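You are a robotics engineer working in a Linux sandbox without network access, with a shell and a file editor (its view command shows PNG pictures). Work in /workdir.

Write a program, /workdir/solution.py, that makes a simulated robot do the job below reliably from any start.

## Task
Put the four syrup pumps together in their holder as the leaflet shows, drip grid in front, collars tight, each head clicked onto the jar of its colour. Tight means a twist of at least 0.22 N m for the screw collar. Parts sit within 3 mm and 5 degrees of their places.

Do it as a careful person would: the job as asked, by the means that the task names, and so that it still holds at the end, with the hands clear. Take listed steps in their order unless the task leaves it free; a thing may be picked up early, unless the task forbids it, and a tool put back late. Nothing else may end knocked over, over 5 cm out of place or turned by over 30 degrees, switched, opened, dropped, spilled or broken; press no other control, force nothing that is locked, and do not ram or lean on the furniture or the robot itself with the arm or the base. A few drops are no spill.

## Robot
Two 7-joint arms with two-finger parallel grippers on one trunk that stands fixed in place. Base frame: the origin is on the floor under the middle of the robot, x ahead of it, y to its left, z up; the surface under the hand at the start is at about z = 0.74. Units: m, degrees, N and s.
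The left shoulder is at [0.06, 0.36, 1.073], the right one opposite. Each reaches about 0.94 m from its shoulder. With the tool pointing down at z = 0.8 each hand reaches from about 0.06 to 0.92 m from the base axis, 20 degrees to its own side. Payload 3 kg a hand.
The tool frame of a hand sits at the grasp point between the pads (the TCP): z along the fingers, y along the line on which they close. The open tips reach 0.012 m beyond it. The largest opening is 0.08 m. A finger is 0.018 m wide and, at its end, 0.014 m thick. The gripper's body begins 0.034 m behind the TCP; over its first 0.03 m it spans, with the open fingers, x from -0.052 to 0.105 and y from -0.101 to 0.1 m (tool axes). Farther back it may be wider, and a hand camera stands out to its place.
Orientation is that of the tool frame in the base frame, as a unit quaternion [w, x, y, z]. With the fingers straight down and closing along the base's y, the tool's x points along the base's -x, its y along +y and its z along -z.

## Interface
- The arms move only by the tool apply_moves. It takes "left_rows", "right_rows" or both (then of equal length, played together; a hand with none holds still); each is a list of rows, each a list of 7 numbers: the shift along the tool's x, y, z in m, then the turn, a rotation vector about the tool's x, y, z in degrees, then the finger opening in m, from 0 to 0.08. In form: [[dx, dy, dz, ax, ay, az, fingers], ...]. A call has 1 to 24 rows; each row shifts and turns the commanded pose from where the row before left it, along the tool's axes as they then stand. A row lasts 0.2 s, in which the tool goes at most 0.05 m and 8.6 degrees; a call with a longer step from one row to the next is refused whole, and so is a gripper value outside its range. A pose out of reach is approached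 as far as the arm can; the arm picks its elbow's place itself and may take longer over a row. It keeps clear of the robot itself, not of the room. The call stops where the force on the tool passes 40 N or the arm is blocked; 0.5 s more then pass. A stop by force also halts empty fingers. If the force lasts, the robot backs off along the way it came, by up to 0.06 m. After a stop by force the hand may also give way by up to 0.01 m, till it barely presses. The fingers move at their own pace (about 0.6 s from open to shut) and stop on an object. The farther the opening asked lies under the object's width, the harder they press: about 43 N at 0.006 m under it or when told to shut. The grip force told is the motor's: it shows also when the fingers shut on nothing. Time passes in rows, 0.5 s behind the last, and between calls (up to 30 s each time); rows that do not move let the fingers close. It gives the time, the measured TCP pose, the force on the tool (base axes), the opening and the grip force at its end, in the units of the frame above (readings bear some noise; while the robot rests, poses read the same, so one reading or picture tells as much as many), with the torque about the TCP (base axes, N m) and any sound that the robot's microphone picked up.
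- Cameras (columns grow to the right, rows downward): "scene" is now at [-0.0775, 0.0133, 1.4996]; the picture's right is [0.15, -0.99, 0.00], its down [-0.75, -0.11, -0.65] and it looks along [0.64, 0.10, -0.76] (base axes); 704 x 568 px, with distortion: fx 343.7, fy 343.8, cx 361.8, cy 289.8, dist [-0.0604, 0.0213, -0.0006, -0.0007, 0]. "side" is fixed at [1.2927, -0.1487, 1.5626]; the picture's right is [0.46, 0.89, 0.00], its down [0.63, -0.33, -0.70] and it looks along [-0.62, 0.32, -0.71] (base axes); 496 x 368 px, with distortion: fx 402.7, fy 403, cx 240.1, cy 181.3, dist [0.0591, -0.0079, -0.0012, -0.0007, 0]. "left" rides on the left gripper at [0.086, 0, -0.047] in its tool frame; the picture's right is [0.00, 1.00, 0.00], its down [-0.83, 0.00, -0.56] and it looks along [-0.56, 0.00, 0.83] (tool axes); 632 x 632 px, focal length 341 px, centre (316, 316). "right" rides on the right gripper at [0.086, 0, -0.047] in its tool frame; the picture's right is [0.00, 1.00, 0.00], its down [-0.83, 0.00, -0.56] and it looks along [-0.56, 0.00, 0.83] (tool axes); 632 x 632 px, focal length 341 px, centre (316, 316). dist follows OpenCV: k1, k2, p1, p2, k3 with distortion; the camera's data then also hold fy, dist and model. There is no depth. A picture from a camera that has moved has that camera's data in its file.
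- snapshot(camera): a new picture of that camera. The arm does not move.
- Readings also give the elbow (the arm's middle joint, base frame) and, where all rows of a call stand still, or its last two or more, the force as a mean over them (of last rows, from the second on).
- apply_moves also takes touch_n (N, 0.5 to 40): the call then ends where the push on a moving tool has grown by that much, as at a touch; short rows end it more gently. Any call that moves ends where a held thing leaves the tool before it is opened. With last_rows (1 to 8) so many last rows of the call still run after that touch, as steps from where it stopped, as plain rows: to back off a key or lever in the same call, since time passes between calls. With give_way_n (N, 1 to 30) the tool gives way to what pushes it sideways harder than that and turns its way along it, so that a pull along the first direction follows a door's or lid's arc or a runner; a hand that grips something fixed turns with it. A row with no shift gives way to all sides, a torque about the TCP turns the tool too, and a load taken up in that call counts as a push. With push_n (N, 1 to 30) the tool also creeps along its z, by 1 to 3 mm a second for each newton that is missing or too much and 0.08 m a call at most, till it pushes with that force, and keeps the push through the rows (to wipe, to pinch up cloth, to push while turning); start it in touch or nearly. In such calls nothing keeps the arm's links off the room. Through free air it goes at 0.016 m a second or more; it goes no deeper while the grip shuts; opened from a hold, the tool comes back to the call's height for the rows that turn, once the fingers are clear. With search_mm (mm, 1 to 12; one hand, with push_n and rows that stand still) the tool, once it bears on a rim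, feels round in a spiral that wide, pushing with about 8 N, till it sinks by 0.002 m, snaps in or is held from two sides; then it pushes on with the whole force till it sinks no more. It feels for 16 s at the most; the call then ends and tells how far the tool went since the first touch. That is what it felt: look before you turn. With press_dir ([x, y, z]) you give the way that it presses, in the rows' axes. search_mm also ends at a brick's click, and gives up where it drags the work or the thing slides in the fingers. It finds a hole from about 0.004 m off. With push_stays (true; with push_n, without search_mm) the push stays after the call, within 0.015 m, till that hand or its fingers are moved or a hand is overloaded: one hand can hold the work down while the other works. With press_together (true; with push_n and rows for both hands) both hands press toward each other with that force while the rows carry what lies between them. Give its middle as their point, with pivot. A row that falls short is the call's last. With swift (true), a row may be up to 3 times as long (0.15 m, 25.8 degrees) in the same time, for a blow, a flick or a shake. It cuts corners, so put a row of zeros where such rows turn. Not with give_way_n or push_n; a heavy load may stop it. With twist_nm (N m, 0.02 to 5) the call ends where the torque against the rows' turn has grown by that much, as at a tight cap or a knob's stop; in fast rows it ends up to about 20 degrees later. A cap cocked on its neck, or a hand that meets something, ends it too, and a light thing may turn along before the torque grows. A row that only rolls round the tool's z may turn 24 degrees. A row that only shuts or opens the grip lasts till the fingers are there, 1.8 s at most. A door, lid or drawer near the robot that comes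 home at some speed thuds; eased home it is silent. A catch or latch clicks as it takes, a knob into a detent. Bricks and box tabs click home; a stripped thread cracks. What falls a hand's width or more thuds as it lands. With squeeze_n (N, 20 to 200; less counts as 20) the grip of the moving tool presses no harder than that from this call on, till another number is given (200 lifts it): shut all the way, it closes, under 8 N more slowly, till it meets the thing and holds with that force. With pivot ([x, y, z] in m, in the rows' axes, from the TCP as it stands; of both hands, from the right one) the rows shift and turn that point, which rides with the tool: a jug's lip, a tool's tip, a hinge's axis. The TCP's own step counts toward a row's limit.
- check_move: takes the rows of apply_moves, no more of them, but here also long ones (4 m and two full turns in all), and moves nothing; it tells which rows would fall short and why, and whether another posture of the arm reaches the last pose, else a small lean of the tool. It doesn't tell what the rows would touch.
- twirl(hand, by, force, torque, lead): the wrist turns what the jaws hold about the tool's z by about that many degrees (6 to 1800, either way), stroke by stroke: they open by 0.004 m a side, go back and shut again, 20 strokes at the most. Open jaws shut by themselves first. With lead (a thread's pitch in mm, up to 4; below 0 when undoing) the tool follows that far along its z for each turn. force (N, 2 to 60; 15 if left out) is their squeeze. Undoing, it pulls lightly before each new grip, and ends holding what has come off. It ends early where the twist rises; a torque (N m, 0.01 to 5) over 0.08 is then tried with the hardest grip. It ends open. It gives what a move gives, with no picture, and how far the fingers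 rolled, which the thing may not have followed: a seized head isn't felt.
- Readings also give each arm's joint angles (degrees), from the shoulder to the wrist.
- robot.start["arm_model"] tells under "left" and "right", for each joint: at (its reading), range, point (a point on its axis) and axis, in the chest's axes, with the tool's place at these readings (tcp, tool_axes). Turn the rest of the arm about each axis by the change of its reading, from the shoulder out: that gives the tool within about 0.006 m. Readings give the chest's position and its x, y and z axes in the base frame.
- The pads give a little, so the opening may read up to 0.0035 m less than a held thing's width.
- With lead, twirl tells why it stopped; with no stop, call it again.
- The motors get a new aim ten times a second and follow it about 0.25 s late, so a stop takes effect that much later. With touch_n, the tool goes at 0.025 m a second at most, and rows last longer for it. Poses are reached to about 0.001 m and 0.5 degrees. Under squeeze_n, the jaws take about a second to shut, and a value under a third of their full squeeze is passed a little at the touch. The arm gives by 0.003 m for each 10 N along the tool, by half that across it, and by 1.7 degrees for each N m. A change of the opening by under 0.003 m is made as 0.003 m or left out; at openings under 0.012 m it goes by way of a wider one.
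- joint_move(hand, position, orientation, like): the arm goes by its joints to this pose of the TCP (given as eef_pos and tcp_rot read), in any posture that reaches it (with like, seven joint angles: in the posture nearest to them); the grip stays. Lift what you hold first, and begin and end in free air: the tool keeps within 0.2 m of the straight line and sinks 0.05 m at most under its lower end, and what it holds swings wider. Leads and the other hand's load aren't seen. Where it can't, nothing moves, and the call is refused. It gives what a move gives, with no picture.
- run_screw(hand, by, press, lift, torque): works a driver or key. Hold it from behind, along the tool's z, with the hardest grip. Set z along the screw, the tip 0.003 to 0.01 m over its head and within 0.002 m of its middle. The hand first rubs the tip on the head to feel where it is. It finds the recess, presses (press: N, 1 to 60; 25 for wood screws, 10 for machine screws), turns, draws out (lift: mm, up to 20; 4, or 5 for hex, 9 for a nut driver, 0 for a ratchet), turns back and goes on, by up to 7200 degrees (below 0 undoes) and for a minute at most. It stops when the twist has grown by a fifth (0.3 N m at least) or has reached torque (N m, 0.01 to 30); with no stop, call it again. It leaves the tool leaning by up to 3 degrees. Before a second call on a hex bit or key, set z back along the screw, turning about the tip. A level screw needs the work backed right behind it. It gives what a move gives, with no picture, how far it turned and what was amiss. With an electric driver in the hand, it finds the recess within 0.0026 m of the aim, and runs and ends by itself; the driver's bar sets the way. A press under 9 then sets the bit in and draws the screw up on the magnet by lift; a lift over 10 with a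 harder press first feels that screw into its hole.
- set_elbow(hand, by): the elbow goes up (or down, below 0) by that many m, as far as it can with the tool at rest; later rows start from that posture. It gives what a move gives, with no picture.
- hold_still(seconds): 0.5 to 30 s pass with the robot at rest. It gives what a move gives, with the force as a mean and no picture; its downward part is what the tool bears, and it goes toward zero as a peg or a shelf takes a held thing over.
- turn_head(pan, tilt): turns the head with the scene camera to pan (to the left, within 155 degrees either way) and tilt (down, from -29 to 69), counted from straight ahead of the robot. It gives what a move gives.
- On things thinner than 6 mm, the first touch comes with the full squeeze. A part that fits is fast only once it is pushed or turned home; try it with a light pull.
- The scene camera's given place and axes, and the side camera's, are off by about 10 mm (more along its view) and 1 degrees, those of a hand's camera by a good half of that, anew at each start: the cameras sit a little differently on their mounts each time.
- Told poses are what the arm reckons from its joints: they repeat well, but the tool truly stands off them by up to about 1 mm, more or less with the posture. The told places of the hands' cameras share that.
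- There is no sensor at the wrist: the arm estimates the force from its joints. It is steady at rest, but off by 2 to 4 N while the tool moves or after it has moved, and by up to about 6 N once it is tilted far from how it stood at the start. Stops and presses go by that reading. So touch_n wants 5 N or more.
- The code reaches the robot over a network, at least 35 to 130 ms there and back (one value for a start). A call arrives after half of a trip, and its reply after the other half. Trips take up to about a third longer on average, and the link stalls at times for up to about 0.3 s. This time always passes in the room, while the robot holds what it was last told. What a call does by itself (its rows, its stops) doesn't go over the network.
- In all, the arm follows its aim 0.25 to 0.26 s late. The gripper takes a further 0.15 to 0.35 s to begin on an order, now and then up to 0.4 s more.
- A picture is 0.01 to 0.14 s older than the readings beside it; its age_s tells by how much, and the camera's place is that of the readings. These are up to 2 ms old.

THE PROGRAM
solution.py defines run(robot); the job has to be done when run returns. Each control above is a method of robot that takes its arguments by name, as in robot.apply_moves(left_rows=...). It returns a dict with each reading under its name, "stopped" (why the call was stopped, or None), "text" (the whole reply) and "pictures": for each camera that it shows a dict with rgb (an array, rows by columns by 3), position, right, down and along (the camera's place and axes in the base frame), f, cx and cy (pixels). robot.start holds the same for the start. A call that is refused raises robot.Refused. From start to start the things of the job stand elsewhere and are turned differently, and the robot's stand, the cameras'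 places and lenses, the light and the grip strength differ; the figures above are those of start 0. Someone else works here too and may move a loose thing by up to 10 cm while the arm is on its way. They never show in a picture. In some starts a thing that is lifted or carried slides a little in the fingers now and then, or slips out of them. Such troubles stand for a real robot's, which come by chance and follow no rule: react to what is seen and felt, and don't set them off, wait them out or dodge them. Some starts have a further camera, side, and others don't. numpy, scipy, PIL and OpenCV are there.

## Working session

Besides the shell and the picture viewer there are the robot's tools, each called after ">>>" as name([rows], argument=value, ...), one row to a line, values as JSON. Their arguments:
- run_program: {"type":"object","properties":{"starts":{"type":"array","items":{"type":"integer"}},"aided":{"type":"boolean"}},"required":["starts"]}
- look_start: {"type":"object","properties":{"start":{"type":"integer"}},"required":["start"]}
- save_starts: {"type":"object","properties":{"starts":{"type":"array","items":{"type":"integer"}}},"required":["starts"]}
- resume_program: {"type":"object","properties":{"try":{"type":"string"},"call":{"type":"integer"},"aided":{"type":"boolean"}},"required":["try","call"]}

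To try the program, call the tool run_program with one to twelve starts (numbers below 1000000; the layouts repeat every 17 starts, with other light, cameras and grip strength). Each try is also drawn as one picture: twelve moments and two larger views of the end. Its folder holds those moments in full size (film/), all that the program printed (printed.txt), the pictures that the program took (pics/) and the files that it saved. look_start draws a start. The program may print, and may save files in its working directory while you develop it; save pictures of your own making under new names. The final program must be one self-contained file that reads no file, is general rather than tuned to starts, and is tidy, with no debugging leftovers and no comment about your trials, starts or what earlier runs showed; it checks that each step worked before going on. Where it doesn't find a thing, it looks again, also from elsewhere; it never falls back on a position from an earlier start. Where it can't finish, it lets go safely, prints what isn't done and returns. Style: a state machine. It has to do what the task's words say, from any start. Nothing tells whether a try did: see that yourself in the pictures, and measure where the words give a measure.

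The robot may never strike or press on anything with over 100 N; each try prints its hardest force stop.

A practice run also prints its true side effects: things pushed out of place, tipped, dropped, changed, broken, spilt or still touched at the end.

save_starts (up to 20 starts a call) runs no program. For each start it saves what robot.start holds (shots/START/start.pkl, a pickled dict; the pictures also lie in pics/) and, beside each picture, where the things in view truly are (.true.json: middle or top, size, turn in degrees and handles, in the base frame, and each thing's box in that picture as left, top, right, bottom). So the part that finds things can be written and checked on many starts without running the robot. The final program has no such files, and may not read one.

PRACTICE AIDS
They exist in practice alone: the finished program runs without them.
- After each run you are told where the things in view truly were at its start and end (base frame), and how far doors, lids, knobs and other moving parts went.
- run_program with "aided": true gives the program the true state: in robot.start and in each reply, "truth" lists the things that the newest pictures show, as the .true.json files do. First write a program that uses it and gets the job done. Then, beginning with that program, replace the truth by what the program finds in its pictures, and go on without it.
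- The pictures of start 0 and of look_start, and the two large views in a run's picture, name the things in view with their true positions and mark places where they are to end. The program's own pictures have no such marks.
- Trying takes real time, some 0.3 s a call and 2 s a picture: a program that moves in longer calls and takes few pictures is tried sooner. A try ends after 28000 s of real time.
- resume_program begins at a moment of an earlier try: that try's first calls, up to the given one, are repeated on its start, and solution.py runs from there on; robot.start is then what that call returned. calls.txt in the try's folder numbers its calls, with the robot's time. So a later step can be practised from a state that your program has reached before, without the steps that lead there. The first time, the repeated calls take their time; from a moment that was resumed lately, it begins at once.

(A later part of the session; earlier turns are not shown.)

>>> run_program(starts=[44,46,49,56,57,58,59,60,61,62,64,65])

```text
start 44: the program ran to its end; ended at 1206 s after 635 calls; force stops 0; side effects: none; picture: runs/042_start44/film.png
truly, at the start (base frame, m): drip grid middle [0.755, 0.15, 0.75], turned -90.0 degrees; strawberry syrup jar middle [0.866, 0.436, 0.792], turned 15.0 degrees; pump body middle [0.46, 0.011, 0.752], turned 173.0 degrees; pineapple syrup jar middle [0.73, 0.403, 0.792], turned 58.0 degrees; pump body middle [0.653, -0.068, 0.758], turned 103.0 degrees; mint syrup jar middle [0.823, 0.568, 0.792], turned 105.0 degrees; pump body middle [0.755, -0.28, 0.758], turned 100.0 degrees; grape syrup jar middle [0.723, 0.494, 0.792], turned -83.0 degrees; pump body middle [0.797, -0.387, 0.752], turned -108.0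 degrees; screw collar middle [0.583, -0.077, 0.749], turned -63.0 degrees; red pump head middle [0.46, 0.419, 0.754], turned -70.0 degrees; screw collar middle [0.524, -0.171, 0.749], turned -156.0 degrees; yellow pump head middle [0.619, 0.603, 0.754], turned -76.0 degrees; screw collar middle [0.526, -0.329, 0.749], turned 37.0 degrees; green pump head middle [0.493, 0.291, 0.754], turned -110.0 degrees; screw collar middle [0.679, -0.28, 0.749], turned -89.0 degrees
truly, at the end (base frame, m): drip grid middle [0.717, 0.103, 0.75], turned -90.0 degrees; strawberry syrup jar middle [0.866, 0.436, 0.792], turned 15.0 degrees; pump body middle [0.46, 0.011, 0.753], turned 173.0 degrees; pineapple syrup jar middle [0.73, 0.403, 0.792], turned 58.0 degrees; pump body middle [0.425, 0.187, 0.753], turned 162.0 degrees; mint syrup jar middle [0.823, 0.568, 0.792], turned 105.0 degrees; pump body middle [0.755, -0.28, 0.758], turned 100.0 degrees; grape syrup jar middle [0.723, 0.494, 0.792], turned -83.0 degrees; pump body middle [0.797, -0.387, 0.752], turned -108.0 degrees; screw collar middle [0.583, -0.077, 0.749], turned -63.0 degrees; red pump head middle [0.46, 0.419, 0.754], turned -70.0 degrees; screw collar middle [0.524, -0.171, 0.749], turned -156.0 degrees; yellow pump head middle [0.619, 0.603, 0.754], turned -76.0 degrees; screw collar middle [0.526, -0.329, 0.749], turned 37.0 degrees; green pump head middle [0.493, 0.291, 0.754], turned -110.0 degrees; screw collar middle [0.679, -0.28, 0.749], turned -89.0 degrees
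No grid can be taken.
No grid can be taken.
pick: the fingers do not hold the grid
pick: the fingers met something
pick: the fingers do not hold the grid
pick: the fingers do not hold the grid
pick: the fingers do not hold the grid
pick: the fingers do not hold the grid
dev stop
Not done: grid not fitted, red jar not fitted, yellow jar not fitted, green jar not fitted, purple jar not fitted, body not fitted, body not fitted, body not fitted, body not fitted, collar not fitted, collar not fitted, collar not fitted, collar not fitted, red head not fitted, yellow head not fitted, green head not fitted, purple head not fitted
calls 635 t 1206 real 1859 cpu 498

start 46: the program ran to its end; ended at 1423 s after 632 calls; force stops 0; side effects: none; picture: runs/042_start46/film.png
truly, at the start (base frame, m): drip grid middle [0.73, 0.117, 0.75], turned -91.0 degrees; strawberry syrup jar middle [0.752, 0.411, 0.792], turned -82.0 degrees; pump body middle [0.705, -0.318, 0.752], turned -51.0 degrees; pineapple syrup jar middle [0.675, 0.41, 0.792], turned -94.0 degrees; pump body middle [0.908, -0.179, 0.752], turned 144.0 degrees; mint syrup jar middle [0.817, 0.538, 0.792], turned -105.0 degrees; pump body middle [0.763, -0.294, 0.752], turned 10.0 degrees; grape syrup jar middle [0.668, 0.489, 0.792], turned -80.0 degrees; pump body middle [0.5, -0.371, 0.752], turned 87.0 degrees; screw collar middle [0.492, -0.08, 0.749], turned -143.0 degrees; red pump head middle [0.472, 0.37, 0.754], turned -104.0 degrees; screw collar middle [0.507, -0.165, 0.749], turned -21.0 degrees; yellow pump head middle [0.615, 0.604, 0.754], turned 90.0 degrees; screw collar middle [0.454, -0.249, 0.749], turned 82.0 degrees; green pump head middle [0.579, 0.408,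 0.754], turned -123.0 degrees; screw collar middle [0.596, -0.21, 0.749], turned -98.0 degrees
truly, at the end (base frame, m): drip grid middle [0.585, 0.151, 0.754], turned -90.0 degrees; strawberry syrup jar middle [0.656, 0.284, 0.796], turned -89.0 degrees; pump body middle [0.655, 0.105, 0.825], turned 86.0 degrees; pineapple syrup jar middle [0.655, 0.195, 0.796], turned -89.0 degrees; pump body middle [0.656, 0.194, 0.825], turned 155.0 degrees; mint syrup jar middle [0.655, 0.105, 0.796], turned -89.0 degrees; grape syrup jar middle [0.656, 0.014, 0.796], turned -90.0 degrees; pump body middle [0.656, 0.284, 0.825], turned 115.0 degrees; screw collar middle [0.656, 0.014, 0.844], turned -150.0 degrees; red pump head middle [0.634, 0.284, 0.894], turned -90.0 degrees; screw collar middle [0.655, 0.105, 0.844], turned -28.0 degrees; yellow pump head middle [0.634, 0.194, 0.894], turned -90.0 degrees; screw collar middle [0.655, 0.195, 0.844], turned 64.0 degrees; green pump head middle [0.633, 0.105, 0.894], turned -90.0 degrees; screw collar middle [0.656, 0.284, 0.844], turned -60.0 degrees; purple pump head middle [0.634, 0.014, 0.894], turned -90.0 degrees
The four pumps stand finished in their holder.
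calls 632 t 1423 real 2022 cpu 123

start 49: the program ran to its end; ended at 1721 s after 801 calls; force stops 0; side effects: none; picture: runs/042_start49/film.png
truly, at the start (base frame, m): drip grid middle [0.802, 0.003, 0.75], turned -91.0 degrees; strawberry syrup jar middle [0.811, 0.271, 0.792], turned -109.0 degrees; pump body middle [0.464, -0.035, 0.752], turned 44.0 degrees; pineapple syrup jar middle [0.724, 0.264, 0.792], turned -101.0 degrees; pump body middle [0.882, -0.318, 0.752], turned -17.0 degrees; mint syrup jar middle [0.893, 0.372, 0.792], turned -66.0 degrees; pump body middle [0.609, -0.364, 0.753], turned 114.0 degrees; grape syrup jar middle [0.725, 0.35, 0.792], turned -92.0 degrees; pump body middle [0.808, -0.52, 0.758], turned 58.0 degrees; screw collar middle [0.566, -0.238, 0.749], turned -155.0 degrees; red pump head middle [0.553, 0.312, 0.754], turned -103.0 degrees; screw collar middle [0.537, -0.316, 0.749], turned -110.0 degrees; yellow pump head middle [0.717, 0.453, 0.754], turned 76.0 degrees; screw collar middle [0.614, -0.477, 0.749], turned 93.0 degrees; green pump head middle [0.519, 0.167, 0.754], turned -101.0 degrees; screw collar middle [0.751, -0.467, 0.749], turned -87.0 degrees
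truly, at the end (base frame, m): drip grid middle [0.634, -0.001, 0.754], turned -90.0 degrees; strawberry syrup jar middle [0.706, 0.134, 0.796], turned -90.0 degrees; pump body middle [0.706, 0.134, 0.825], turned -12.0 degrees; pineapple syrup jar middle [0.706, 0.044, 0.796], turned -90.0 degrees; pump body middle [0.705, -0.136, 0.825], turned -44.0 degrees; mint syrup jar middle [0.706, -0.045, 0.796], turned -90.0 degrees; pump body middle [0.706, -0.045, 0.825], turned -179.0 degrees; grape syrup jar middle [0.706, -0.136, 0.796], turned -90.0 degrees; pump body middle [0.705, 0.044, 0.825], turned 128.0 degrees; screw collar middle [0.706, -0.045, 0.844], turned -162.0 degrees; red pump head middle [0.684, 0.134, 0.894], turned -90.0 degrees; screw collar middle [0.706, 0.134, 0.844], turned -159.0 degrees; yellow pump head middle [0.683, 0.044, 0.894], turned -90.0 degrees; screw collar middle [0.706, 0.044, 0.844], turned 66.0 degrees; green pump head middle [0.684, -0.045, 0.894], turned -90.0 degrees; screw collar middle [0.706, -0.136, 0.844], turned -96.0 degrees
pick: the hand was stopped: stopped in row 5 (right hand): the held thing left the tool; the commanded pose is now the measured one
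carry: the hand was stopped: stopped in row 7 (right hand): the held thing left the tool; the commanded pose is now the measured one
pick: the yellow head is no longer where it was
The four pumps stand finished in their holder.
calls 801 t 1720 real 2265 cpu 119

start 56: the program ran to its end; ended at 965 s after 560 calls; force stops 0; side effects: none; picture: runs/042_start56/film.png
truly, at the start (base frame, m): drip grid middle [0.753, 0.16, 0.75], turned -98.0 degrees; strawberry syrup jar middle [0.772, 0.44, 0.792], turned -67.0 degrees; pump body middle [0.713, -0.056, 0.752], turned -97.0 degrees; pineapple syrup jar middle [0.662, 0.412, 0.792], turned 3.0 degrees; pump body middle [0.867, -0.169, 0.752], turned -80.0 degrees; mint syrup jar middle [0.797, 0.545, 0.792], turned -97.0 degrees; pump body middle [0.598, 0.011, 0.758], turned -4.0 degrees; grape syrup jar middle [0.665, 0.496, 0.792], turned 94.0 degrees; pump body middle [0.757, -0.295, 0.752], turned 134.0 degrees; screw collar middle [0.582, -0.078, 0.749], turned -173.0 degrees; red pump head middle [0.477, 0.395, 0.754], turned -93.0 degrees; screw collar middle [0.454, -0.122, 0.749], turned -98.0 degrees; yellow pump head middle [0.532, 0.59, 0.754], turned 66.0 degrees; screw collar middle [0.517, -0.228, 0.749], turned -117.0 degrees; green pump head middle [0.495, 0.331, 0.754], turned -102.0 degrees; screw collar middle [0.649, -0.308, 0.749], turned -92.0 degrees
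truly, at the end (base frame, m): drip grid middle [0.585, 0.15, 0.754], turned -90.0 degrees; strawberry syrup jar middle [0.655, 0.286, 0.796], turned -90.0 degrees; pump body middle [0.655, 0.287, 0.825], turned 0.0 degrees; pineapple syrup jar middle [0.656, 0.196, 0.796], turned 0.0 degrees; pump body middle [0.654, 0.196, 0.825], turned 109.0 degrees; mint syrup jar middle [0.656, 0.104, 0.796], turned -90.0 degrees; pump body middle [0.656, 0.104, 0.825], turned -80.0 degrees; grape syrup jar middle [0.654, 0.016, 0.796], turned 90.0 degrees; pump body middle [0.655, 0.017, 0.825], turned -123.0 degrees; screw collar middle [0.582, -0.078, 0.749], turned -173.0 degrees; red pump head middle [0.477, 0.395, 0.754], turned -93.0 degrees; screw collar middle [0.454, -0.122, 0.749], turned -98.0 degrees; yellow pump head middle [0.532, 0.59, 0.754], turned 66.0 degrees; screw collar middle [0.517, -0.228, 0.749], turned -117.0 degrees; green pump head middle [0.495, 0.331, 0.754], turned -102.0 degrees; screw collar middle [0.649, -0.308, 0.749], turned -92.0 degrees
carry: the hand was stopped: stopped in row 15 (right hand): the held thing left the tool; the commanded pose is now the measured one
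fit: the hand was stopped: stopped in row 21 (right hand): the held thing left the tool; the commanded pose is now the measured one
No body can be taken.
Not done: body not fitted, collar not fitted, collar not fitted, collar not fitted, collar not fitted, red head not fitted, yellow head not fitted, green head not fitted, purple head not fitted
calls 560 t 965 real 1381 cpu 154

start 57: the program ran to its end; ended at 1560 s after 781 calls; force stops 0; side effects: none; picture: runs/042_start57/film.png
truly, at the start (base frame, m): drip grid middle [0.772, 0.135, 0.75], turned -97.0 degrees; strawberry syrup jar middle [0.765, 0.403, 0.792], turned 167.0 degrees; pump body middle [0.627, -0.102, 0.753], turned -91.0 degrees; pineapple syrup jar middle [0.679, 0.377, 0.792], turned -89.0 degrees; pump body middle [0.579, 0.074, 0.756], turned 159.0 degrees; mint syrup jar middle [0.767, 0.5, 0.792], turned -75.0 degrees; pump body middle [0.787, -0.354, 0.752], turned -115.0 degrees; grape syrup jar middle [0.677, 0.496, 0.792], turned -70.0 degrees; pump body middle [0.552, -0.044, 0.763], turned -39.0 degrees; screw collar middle [0.553, -0.132, 0.749], turned -127.0 degrees; red pump head middle [0.453, 0.301, 0.754], turned -67.0 degrees; screw collar middle [0.473, -0.17, 0.749], turned -117.0 degrees; yellow pump head middle [0.579, 0.565, 0.754], turned -88.0 degrees; screw collar middle [0.543, -0.345, 0.749], turned -102.0 degrees; green pump head middle [0.499, 0.233, 0.754], turned -103.0 degrees; screw collar middle [0.655, -0.376, 0.749], turned -94.0 degrees
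truly, at the end (base frame, m): drip grid middle [0.583, 0.032, 0.759], turned -90.0 degrees; strawberry syrup jar middle [0.765, 0.403, 0.792], turned 167.0 degrees; pump body middle [0.44, 0.14, 0.752], turned -89.0 degrees; pineapple syrup jar middle [0.679, 0.377, 0.792], turned -89.0 degrees; pump body middle [0.44, 0.082, 0.752], turned 57.0 degrees; mint syrup jar middle [0.767, 0.5, 0.792], turned -75.0 degrees; pump body middle [0.779, -0.439, 0.752], turned -121.0 degrees; grape syrup jar middle [0.677, 0.496, 0.792], turned -70.0 degrees; pump body middle [0.441, 0.019, 0.752], turned -122.0 degrees; screw collar middle [0.54, -0.162, 0.749], turned -133.0 degrees; red pump head middle [0.453, 0.301, 0.754], turned -67.0 degrees; screw collar middle [0.473, -0.17, 0.749], turned -117.0 degrees; yellow pump head middle [0.579, 0.565, 0.754], turned -88.0 degrees; screw collar middle [0.543, -0.345, 0.749], turned -102.0 degrees; green pump head middle [0.499, 0.233, 0.754], turned -103.0 degrees; screw collar middle [0.655, -0.376, 0.749], turned -94.0 degrees
settle: the grid does not go down into its tray
settle: the grid does not go down into its tray
settle: the grid does not go down into its tray
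settle: the grid does not go down into its tray
settle: the grid does not go down into its tray
settle: the grid does not go down into its tray
settle: the grid does not go down into its tray
settle: the grid does not go down into its tray
dev stop
Not done: red jar not fitted, yellow jar not fitted, green jar not fitted, purple jar not fitted, body not fitted, body not fitted, body not fitted, body not fitted, collar not fitted, collar not fitted, collar not fitted, collar not fitted, red head not fitted, yellow head not fitted, green head not fitted, purple head not fitted, grid not fast
calls 781 t 1559 real 1889 cpu 78

start 58: the program ran to its end; ended at 1568 s after 813 calls; force stops 0; side effects: none; picture: runs/042_start58/film.png
truly, at the start (base frame, m): drip grid middle [0.752, 0.006, 0.75], turned -89.0 degrees; strawberry syrup jar middle [0.79, 0.235, 0.792], turned 72.0 degrees; pump body middle [0.49, 0.014, 0.752], turned 167.0 degrees; pineapple syrup jar middle [0.77, 0.318, 0.792], turned -83.0 degrees; pump body middle [0.467, -0.26, 0.752], turned 116.0 degrees; mint syrup jar middle [0.801, 0.475, 0.792], turned -53.0 degrees; pump body middle [0.833, -0.025, 0.752], turned -17.0 degrees; grape syrup jar middle [0.684, 0.404, 0.792], turned -92.0 degrees; pump body middle [0.828, -0.31, 0.752], turned 17.0 degrees; screw collar middle [0.573, -0.152, 0.749], turned 69.0 degrees; red pump head middle [0.474, 0.289, 0.754], turned -54.0 degrees; screw collar middle [0.593, -0.309, 0.749], turned 27.0 degrees; yellow pump head middle [0.464, 0.447, 0.754], turned -63.0 degrees; screw collar middle [0.524, -0.433, 0.749], turned 147.0 degrees; green pump head middle [0.628, 0.295, 0.754], turned -81.0 degrees; screw collar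 middle [0.605, -0.393, 0.749], turned -89.0 degrees
truly, at the end (base frame, m): drip grid middle [0.584, 0.05, 0.754], turned -90.0 degrees; strawberry syrup jar middle [0.654, 0.185, 0.796], turned 90.0 degrees; pump body middle [0.654, 0.004, 0.825], turned -148.0 degrees; pineapple syrup jar middle [0.655, 0.094, 0.796], turned -92.0 degrees; pump body middle [0.655, -0.086, 0.825], turned -130.0 degrees; mint syrup jar middle [0.654, 0.004, 0.796], turned -90.0 degrees; pump body middle [0.653, 0.185, 0.825], turned -91.0 degrees; grape syrup jar middle [0.655, -0.085, 0.796], turned -88.0 degrees; pump body middle [0.655, 0.094, 0.825], turned 78.0 degrees; screw collar middle [0.655, -0.085, 0.844], turned 64.0 degrees; red pump head middle [0.474, 0.289, 0.754], turned -54.0 degrees; screw collar middle [0.655, 0.094, 0.844], turned 16.0 degrees; yellow pump head middle [0.464, 0.447, 0.754], turned -63.0 degrees; screw collar middle [0.585, -0.035, 0.773], turned 63.0 degrees; green pump head middle [0.644, 0.297, 0.754], turned -127.0 degrees; screw collar middle [0.654, 0.004, 0.844], turned -96.0 degrees
carry: the hand was stopped: stopped in row 5 (left hand): the held thing left the tool; the commanded pose is now the measured one
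carry: the hand was stopped: stopped in row 4 (left hand): the held thing left the tool; the commanded pose is now the measured one
carry: the hand was stopped: stopped in row 11 (right hand): the held thing left the tool; the commanded pose is now the measured one
carry: the hand was stopped: stopped in row 10 (left hand): the held thing left the tool; the commanded pose is now the measured one
No collar can be taken.
Not done: collar not fitted, red head not fitted, yellow head not fitted, green head not fitted, purple head not fitted
calls 813 t 1568 real 2109 cpu 161

start 59: the program ran to its end; ended at 3070 s after 1591 calls; force stops 0; side effects: none; picture: runs/042_start59/film.png
truly, at the start (base frame, m): drip grid middle [0.538, 0.048, 0.75], turned 95.0 degrees; strawberry syrup jar middle [0.479, -0.24, 0.792], turned 103.0 degrees; pump body middle [0.673, 0.581, 0.752], turned 76.0 degrees; pineapple syrup jar middle [0.586, -0.175, 0.792], turned 85.0 degrees; pump body middle [0.919, 0.454, 0.752], turned -7.0 degrees; mint syrup jar middle [0.477, -0.372, 0.792], turned 128.0 degrees; pump body middle [0.493, 0.49, 0.752], turned -12.0 degrees; grape syrup jar middle [0.578, -0.325, 0.792], turned 84.0 degrees; pump body middle [0.72, 0.188, 0.758], turned -171.0 degrees; screw collar middle [0.758, 0.261, 0.749], turned -6.0 degrees; red pump head middle [0.705, -0.262, 0.754], turned 73.0 degrees; screw collar middle [0.848, 0.266, 0.749], turned 87.0 degrees; yellow pump head middle [0.722, -0.39, 0.754], turned 66.0 degrees; screw collar middle [0.73, 0.356, 0.749], turned -117.0 degrees; green pump head middle [0.805, -0.157, 0.754], turned -145.0 degrees; screw collar middle [0.665, 0.474, 0.749], turned 96.0 degrees
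truly, at the end (base frame, m): drip grid middle [0.715, 0.05, 0.754], turned 90.0 degrees; strawberry syrup jar middle [0.646, -0.085, 0.796], turned 90.0 degrees; pump body middle [0.645, 0.006, 0.825], turned -56.0 degrees; pineapple syrup jar middle [0.645, 0.006, 0.796], turned 91.0 degrees; pump body middle [0.464, -0.063, 0.768], turned -20.0 degrees; mint syrup jar middle [0.646, 0.095, 0.796], turned 90.0 degrees; pump body middle [0.645, 0.095, 0.825], turned 93.0 degrees; grape syrup jar middle [0.475, -0.036, 0.768], turned 160.0 degrees; pump body middle [0.646, -0.085, 0.825], turned 32.0 degrees; screw collar middle [0.646, 0.095, 0.844], turned -28.0 degrees; red pump head middle [0.668, -0.085, 0.894], turned 89.0 degrees; screw collar middle [0.645, 0.006, 0.844], turned 81.0 degrees; yellow pump head middle [0.667, 0.006, 0.894], turned 91.0 degrees; screw collar middle [0.458, -0.081, 0.768], turned -20.0 degrees; green pump head middle [0.667, 0.094, 0.894], turned 88.0 degrees; screw collar middle [0.646, -0.085, 0.844], turned 90.0 degrees
release: the purple head is not where it was put
The purple head is not in its seat.
carry: the hand was stopped: stopped in row 13 (right hand): the held thing left the tool; the commanded pose is now the measured one
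The collar is not in its seat.
The body is not in its seat.
The purple jar is not in its seat.
pick: the fingers do not hold the purple jar
pick: the fingers do not hold the purple jar
pick: the fingers do not hold the purple jar
pick: the fingers do not hold the purple jar
pick: the fingers do not hold the purple jar
pick: the fingers do not hold the purple jar
dev stop
Not done: purple jar not fitted, body not fitted, collar not fitted, purple head not fitted
calls 1591 t 3070 real 4740 cpu 1308

start 60: the program ran to its end; ended at 1721 s after 804 calls; force stops 0; side effects: none; picture: runs/042_start60/film.png
truly, at the start (base frame, m): drip grid middle [0.724, 0.162, 0.75], turned -88.0 degrees; strawberry syrup jar middle [0.849, 0.436, 0.792], turned -107.0 degrees; pump body middle [0.632, 0.184, 0.813], turned -103.0 degrees; pineapple syrup jar middle [0.743, 0.407, 0.792], turned -122.0 degrees; pump body middle [0.598, 0.005, 0.758], turned -169.0 degrees; mint syrup jar middle [0.762, 0.517, 0.792], turned -173.0 degrees; pump body middle [0.857, -0.177, 0.752], turned 132.0 degrees; grape syrup jar middle [0.675, 0.498, 0.792], turned -71.0 degrees; pump body middle [0.504, -0.098, 0.753], turned 48.0 degrees; screw collar middle [0.445, -0.068, 0.749], turned -98.0 degrees; red pump head middle [0.583, 0.466, 0.754], turned -98.0 degrees; screw collar middle [0.438, -0.149, 0.749], turned -106.0 degrees; yellow pump head middle [0.528, 0.599, 0.754], turned -90.0 degrees; screw collar middle [0.537, -0.272, 0.749], turned -95.0 degrees; green pump head middle [0.437, 0.373, 0.754], turned -95.0 degrees; screw collar middle [0.706, -0.315, 0.749], turned -96.0 degrees
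truly, at the end (base frame, m): drip grid middle [0.584, 0.15, 0.754], turned -90.0 degrees; strawberry syrup jar middle [0.656, 0.284, 0.796], turned -90.0 degrees; pump body middle [0.656, 0.284, 0.825], turned -179.0 degrees; pineapple syrup jar middle [0.655, 0.195, 0.796], turned -89.0 degrees; pump body middle [0.656, 0.104, 0.825], turned 148.0 degrees; mint syrup jar middle [0.656, 0.105, 0.796], turned -180.0 degrees; pump body middle [0.655, 0.194, 0.825], turned -62.0 degrees; grape syrup jar middle [0.655, 0.015, 0.796], turned -89.0 degrees; pump body middle [0.655, 0.015, 0.825], turned 101.0 degrees; screw collar middle [0.655, 0.015, 0.844], turned -102.0 degrees; red pump head middle [0.634, 0.284, 0.894], turned -90.0 degrees; screw collar middle [0.656, 0.105, 0.844], turned -113.0 degrees; yellow pump head middle [0.634, 0.194, 0.894], turned -90.0 degrees; screw collar middle [0.655, 0.195, 0.844], turned -96.0 degrees; green pump head middle [0.634, 0.104, 0.894], turned -90.0 degrees; screw collar middle [0.656, 0.284, 0.844], turned 169.0 degrees
carry: the hand was stopped: stopped in row 6 (left hand): the held thing left the tool; the commanded pose is now the measured one
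pick: the purple head is no longer where it was
The four pumps stand finished in their holder.
calls 804 t 1721 real 2331 cpu 156

start 61: the program ran to its end; ended at 1773 s after 772 calls; force stops 0; side effects: none; picture: runs/042_start61/film.png
truly, at the start (base frame, m): drip grid middle [0.755, 0.15, 0.75], turned -90.0 degrees; strawberry syrup jar middle [0.865, 0.437, 0.792], turned 15.0 degrees; pump body middle [0.46, 0.012, 0.752], turned 173.0 degrees; pineapple syrup jar middle [0.73, 0.403, 0.792], turned 58.0 degrees; pump body middle [0.653, -0.068, 0.758], turned 103.0 degrees; mint syrup jar middle [0.823, 0.569, 0.792], turned 105.0 degrees; pump body middle [0.755, -0.28, 0.758], turned 100.0 degrees; grape syrup jar middle [0.723, 0.494, 0.792], turned -83.0 degrees; pump body middle [0.797, -0.387, 0.752], turned -108.0 degrees; screw collar middle [0.584, -0.077, 0.749], turned -63.0 degrees; red pump head middle [0.46, 0.42, 0.754], turned -70.0 degrees; screw collar middle [0.524, -0.17, 0.749], turned -156.0 degrees; yellow pump head middle [0.619, 0.604, 0.754], turned -76.0 degrees; screw collar middle [0.526, -0.328, 0.749], turned 37.0 degrees; green pump head middle [0.493, 0.291, 0.754], turned -110.0 degrees; screw collar middle [0.679, -0.28, 0.749], turned -89.0 degrees
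truly, at the end (base frame, m): drip grid middle [0.584, 0.15, 0.754], turned -90.0 degrees; strawberry syrup jar middle [0.656, 0.285, 0.796], turned 0.0 degrees; pump body middle [0.656, 0.015, 0.825], turned -149.0 degrees; pineapple syrup jar middle [0.656, 0.195, 0.796], turned 1.0 degrees; pump body middle [0.656, 0.284, 0.825], turned -13.0 degrees; mint syrup jar middle [0.656, 0.106, 0.796], turned 90.0 degrees; pump body middle [0.656, 0.194, 0.825], turned 83.0 degrees; grape syrup jar middle [0.656, 0.015, 0.796], turned -91.0 degrees; pump body middle [0.655, 0.105, 0.825], turned 49.0 degrees; screw collar middle [0.656, 0.285, 0.844], turned -66.0 degrees; red pump head middle [0.634, 0.284, 0.894], turned -89.0 degrees; screw collar middle [0.656, 0.015, 0.844], turned -159.0 degrees; yellow pump head middle [0.634, 0.194, 0.894], turned -90.0 degrees; screw collar middle [0.656, 0.106, 0.844], turned 30.0 degrees; green pump head middle [0.633, 0.105, 0.894], turned -90.0 degrees; screw collar middle [0.656, 0.195, 0.844], turned -121.0 degrees
carry: the hand was stopped: stopped in row 8 (left hand): the held thing left the tool; the commanded pose is now the measured one
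The four pumps stand finished in their holder.
calls 772 t 1773 real 2506 cpu 281

start 62: the program ran to its end; ended at 1515 s after 672 calls; force stops 0; side effects: none; picture: runs/042_start62/film.png
truly, at the start (base frame, m): drip grid middle [0.787, 0.088, 0.75], turned -96.0 degrees; strawberry syrup jar middle [0.854, 0.339, 0.792], turned -95.0 degrees; pump body middle [0.677, 0.164, 0.782], turned 41.0 degrees; pineapple syrup jar middle [0.68, 0.313, 0.792], turned -102.0 degrees; pump body middle [0.812, -0.173, 0.752], turned -134.0 degrees; mint syrup jar middle [0.866, 0.45, 0.792], turned -93.0 degrees; pump body middle [0.59, -0.361, 0.752], turned 86.0 degrees; grape syrup jar middle [0.771, 0.384, 0.792], turned -118.0 degrees; pump body middle [0.49, -0.188, 0.752], turned 0.0 degrees; screw collar middle [0.579, -0.187, 0.749], turned -159.0 degrees; red pump head middle [0.476, 0.272, 0.754], turned -107.0 degrees; screw collar middle [0.589, -0.284, 0.749], turned -107.0 degrees; yellow pump head middle [0.463, 0.389, 0.754], turned -77.0 degrees; screw collar middle [0.513, -0.459, 0.749], turned 8.0 degrees; green pump head middle [0.489, 0.173, 0.754], turned -51.0 degrees; screw collar middle [0.779, -0.402, 0.749], turned 142.0 degrees
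truly, at the end (base frame, m): drip grid middle [0.585, 0.049, 0.754], turned -90.0 degrees; strawberry syrup jar middle [0.656, 0.184, 0.796], turned -90.0 degrees; pump body middle [0.655, -0.086, 0.825], turned 46.0 degrees; pineapple syrup jar middle [0.655, 0.095, 0.796], turned -89.0 degrees; pump body middle [0.656, 0.185, 0.825], turned 85.0 degrees; mint syrup jar middle [0.655, 0.005, 0.796], turned 1.0 degrees; pump body middle [0.655, 0.005, 0.825], turned -123.0 degrees; grape syrup jar middle [0.655, -0.086, 0.796], turned -90.0 degrees; pump body middle [0.655, 0.094, 0.825], turned 102.0 degrees; screw collar middle [0.655, 0.005, 0.844], turned -161.0 degrees; red pump head middle [0.634, 0.184, 0.894], turned -89.0 degrees; screw collar middle [0.656, 0.184, 0.844], turned -159.0 degrees; yellow pump head middle [0.633, 0.094, 0.894], turned -89.0 degrees; screw collar middle [0.655, 0.095, 0.844], turned 6.0 degrees; green pump head middle [0.633, 0.004, 0.894], turned -89.0 degrees; screw collar middle [0.655, -0.086, 0.844], turned 139.0 degrees
The four pumps stand finished in their holder.
calls 672 t 1515 real 2078 cpu 101

start 64: the program ran to its end; ended at 1471 s after 661 calls; force stops 0; side effects: none; picture: runs/042_start64/film.png
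truly, at the start (base frame, m): drip grid middle [0.795, -0.011, 0.75], turned -95.0 degrees; strawberry syrup jar middle [0.845, 0.302, 0.792], turned -58.0 degrees; pump body middle [0.481, -0.179, 0.752], turned -85.0 degrees; pineapple syrup jar middle [0.715, 0.254, 0.792], turned 174.0 degrees; pump body middle [0.707, -0.228, 0.752], turned 99.0 degrees; mint syrup jar middle [0.723, 0.438, 0.792], turned -118.0 degrees; pump body middle [0.578, -0.463, 0.752], turned -12.0 degrees; grape syrup jar middle [0.749, 0.352, 0.792], turned -93.0 degrees; pump body middle [0.9, -0.298, 0.753], turned 25.0 degrees; screw collar middle [0.603, -0.219, 0.749], turned -7.0 degrees; red pump head middle [0.513, 0.309, 0.754], turned -85.0 degrees; screw collar middle [0.532, -0.334, 0.749], turned -84.0 degrees; yellow pump head middle [0.509, 0.445, 0.754], turned -58.0 degrees; screw collar middle [0.617, -0.301, 0.749], turned 158.0 degrees; green pump head middle [0.605, 0.245, 0.754], turned -101.0 degrees; screw collar middle [0.648, -0.453, 0.749], turned -101.0 degrees
truly, at the end (base frame, m): drip grid middle [0.634, 0.001, 0.754], turned -90.0 degrees; strawberry syrup jar middle [0.705, 0.135, 0.796], turned -89.0 degrees; pump body middle [0.706, -0.046, 0.825], turned -13.0 degrees; pineapple syrup jar middle [0.706, 0.044, 0.796], turned 179.0 degrees; pump body middle [0.705, 0.135, 0.825], turned 5.0 degrees; mint syrup jar middle [0.705, -0.046, 0.796], turned -179.0 degrees; pump body middle [0.705, -0.136, 0.825], turned -76.0 degrees; grape syrup jar middle [0.706, -0.135, 0.796], turned -90.0 degrees; screw collar middle [0.706, 0.044, 0.844], turned -14.0 degrees; red pump head middle [0.683, 0.135, 0.894], turned -90.0 degrees; screw collar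 middle [0.705, 0.135, 0.844], turned 155.0 degrees; yellow pump head middle [0.683, 0.045, 0.894], turned -91.0 degrees; screw collar middle [0.706, -0.135, 0.844], turned 152.0 degrees; green pump head middle [0.684, -0.046, 0.894], turned -90.0 degrees; screw collar middle [0.705, -0.046, 0.844], turned -108.0 degrees; purple pump head middle [0.683, -0.136, 0.894], turned -90.0 degrees
The four pumps stand finished in their holder.
calls 661 t 1471 real 2061 cpu 93

start 65: the program ran to its end; ended at 1569 s after 749 calls; force stops 0; side effects: none; picture: runs/042_start65/film.png
truly, at the start (base frame, m): drip grid middle [0.567, -0.082, 0.75], turned 93.0 degrees; strawberry syrup jar middle [0.487, -0.257, 0.792], turned 96.0 degrees; pump body middle [0.655, 0.181, 0.753], turned 112.0 degrees; pineapple syrup jar middle [0.569, -0.323, 0.792], turned 101.0 degrees; pump body middle [0.482, 0.217, 0.752], turned -173.0 degrees; mint syrup jar middle [0.42, -0.413, 0.792], turned 60.0 degrees; pump body middle [0.852, 0.31, 0.752], turned -162.0 degrees; grape syrup jar middle [0.594, -0.444, 0.792], turned 74.0 degrees; pump body middle [0.709, 0.092, 0.758], turned 172.0 degrees; screw collar middle [0.753, 0.21, 0.749], turned -35.0 degrees; red pump head middle [0.827, -0.348, 0.754], turned 97.0 degrees; screw collar middle [0.728, 0.328, 0.749], turned 104.0 degrees; yellow pump head middle [0.857, -0.505, 0.754], turned 83.0 degrees; screw collar middle [0.617, 0.452, 0.749], turned 173.0 degrees; green pump head middle [0.697, -0.329, 0.754], turned 63.0 degrees; screw collar middle [0.712, 0.411, 0.749], turned 97.0 degrees
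truly, at the end (base frame, m): drip grid middle [0.717, 0.025, 0.759], turned 90.0 degrees; strawberry syrup jar middle [0.487, -0.257, 0.792], turned 96.0 degrees; pump body middle [0.649, 0.181, 0.752], turned 136.0 degrees; pineapple syrup jar middle [0.569, -0.323, 0.792], turned 101.0 degrees; pump body middle [0.418, 0.36, 0.752], turned -174.0 degrees; mint syrup jar middle [0.42, -0.413, 0.792], turned 60.0 degrees; pump body middle [0.852, 0.31, 0.753], turned -162.0 degrees; grape syrup jar middle [0.594, -0.444, 0.792], turned 74.0 degrees; pump body middle [0.479, 0.181, 0.752], turned 147.0 degrees; screw collar middle [0.767, 0.221, 0.749], turned -39.0 degrees; red pump head middle [0.827, -0.348, 0.754], turned 97.0 degrees; screw collar middle [0.728, 0.328, 0.749], turned 104.0 degrees; yellow pump head middle [0.857, -0.505, 0.754], turned 83.0 degrees; screw collar middle [0.617, 0.452, 0.749], turned 173.0 degrees; green pump head middle [0.697, -0.329, 0.754], turned 63.0 degrees; screw collar middle [0.712, 0.411, 0.749], turned 97.0 degrees
settle: the grid does not go down into its tray
settle: the grid does not go down into its tray
settle: the grid does not go down into its tray
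settle: the grid does not go down into its tray
settle: the grid does not go down into its tray
settle: the grid does not go down into its tray
settle: the grid does not go down into its tray
settle: the grid does not go down into its tray
dev stop
Not done: red jar not fitted, yellow jar not fitted, green jar not fitted, purple jar not fitted, body not fitted, body not fitted, body not fitted, body not fitted, collar not fitted, collar not fitted, collar not fitted, collar not fitted, red head not fitted, yellow head not fitted, green head not fitted, purple head not fitted, grid not fast
calls 749 t 1568 real 1884 cpu 96
```

```bash
cd /workdir; wc -l src/*.py; ls runs | tail -15; cat dev/lg.sh dev/lg2.sh; cat dev/mk.py
```

```text
   284 src/a_geometry.py
   199 src/b_vision.py
    61 src/c_calib.py
   267 src/d_search.py
   508 src/e_plan.py
   160 src/f_rig.py
   635 src/g_job.py
  2114 total
041_start37
041_start49
041_start54
042_start44
042_start46
042_start49
042_start56
042_start57
042_start58
042_start59
042_start60
042_start61
042_start62
042_start64
042_start65
#!/bin/bash
# lg.sh run from to [all]
f=$(ls -d /workdir/runs/$(printf %03d ${1%%.*})_start$( [[ $1 == *.* ]] && echo ${1##*.} || echo "*"))/log.txt
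if [ -n "$4" ]; then awk -v a=$2 -v b=$3 '$1>=a && $1<=b' $f | cut -c1-${4}; else awk -v a=${2:-0} -v b=${3:-99999} '$1>=a && $1<=b' $f | grep -v "^[0-9]*     [at]\|# find\|CHOOSE\|CARRY\| PICK t\|RELEASE\| AIM " | cut -c1-130; fi
#!/bin/bash
# compact full log without joints
./lg.sh $1 $2 $3 400 | sed -E 's/\[[-0-9]+(, [-0-9]+){6}\]//; s/ +/ /g; s/stopped in row ([0-9]+).*hand\): /STOP\1 /; s/apply //; s/the force on the tool changed.*//' | cut -c1-${4:-120}
# mk.py [clean] | [run call state] [extra.py]
import sys,glob,pickle,base64,zlib
src=''.join(open(f).read() for f in sorted(glob.glob('/workdir/src/?_*.py'))); a=sys.argv[1:]
if a[:1]!=['clean']:
    src+=open('/workdir/dev/instr.py').read()
    if a and a[0][0].isdigit():
        r,_,st=a[0].partition('.'); d=glob.glob('/workdir/runs/%03d_start%s'%(int(r),st or '*'))[0]; S=pickle.load(open(d+'/states.pkl','rb'))
        src+='RESUME=(%d,%r,%r)\n'%(int(a[1]),a[2],base64.b64encode(zlib.compress(S[int(a[1]),a[2]])).decode()); a=a[3:]; print(d)
    for f in a: src+=open(f).read() if f.endswith('.py') else f+'\n'
open('/workdir/solution.py','w').write(src); compile(src,'s','exec')
```

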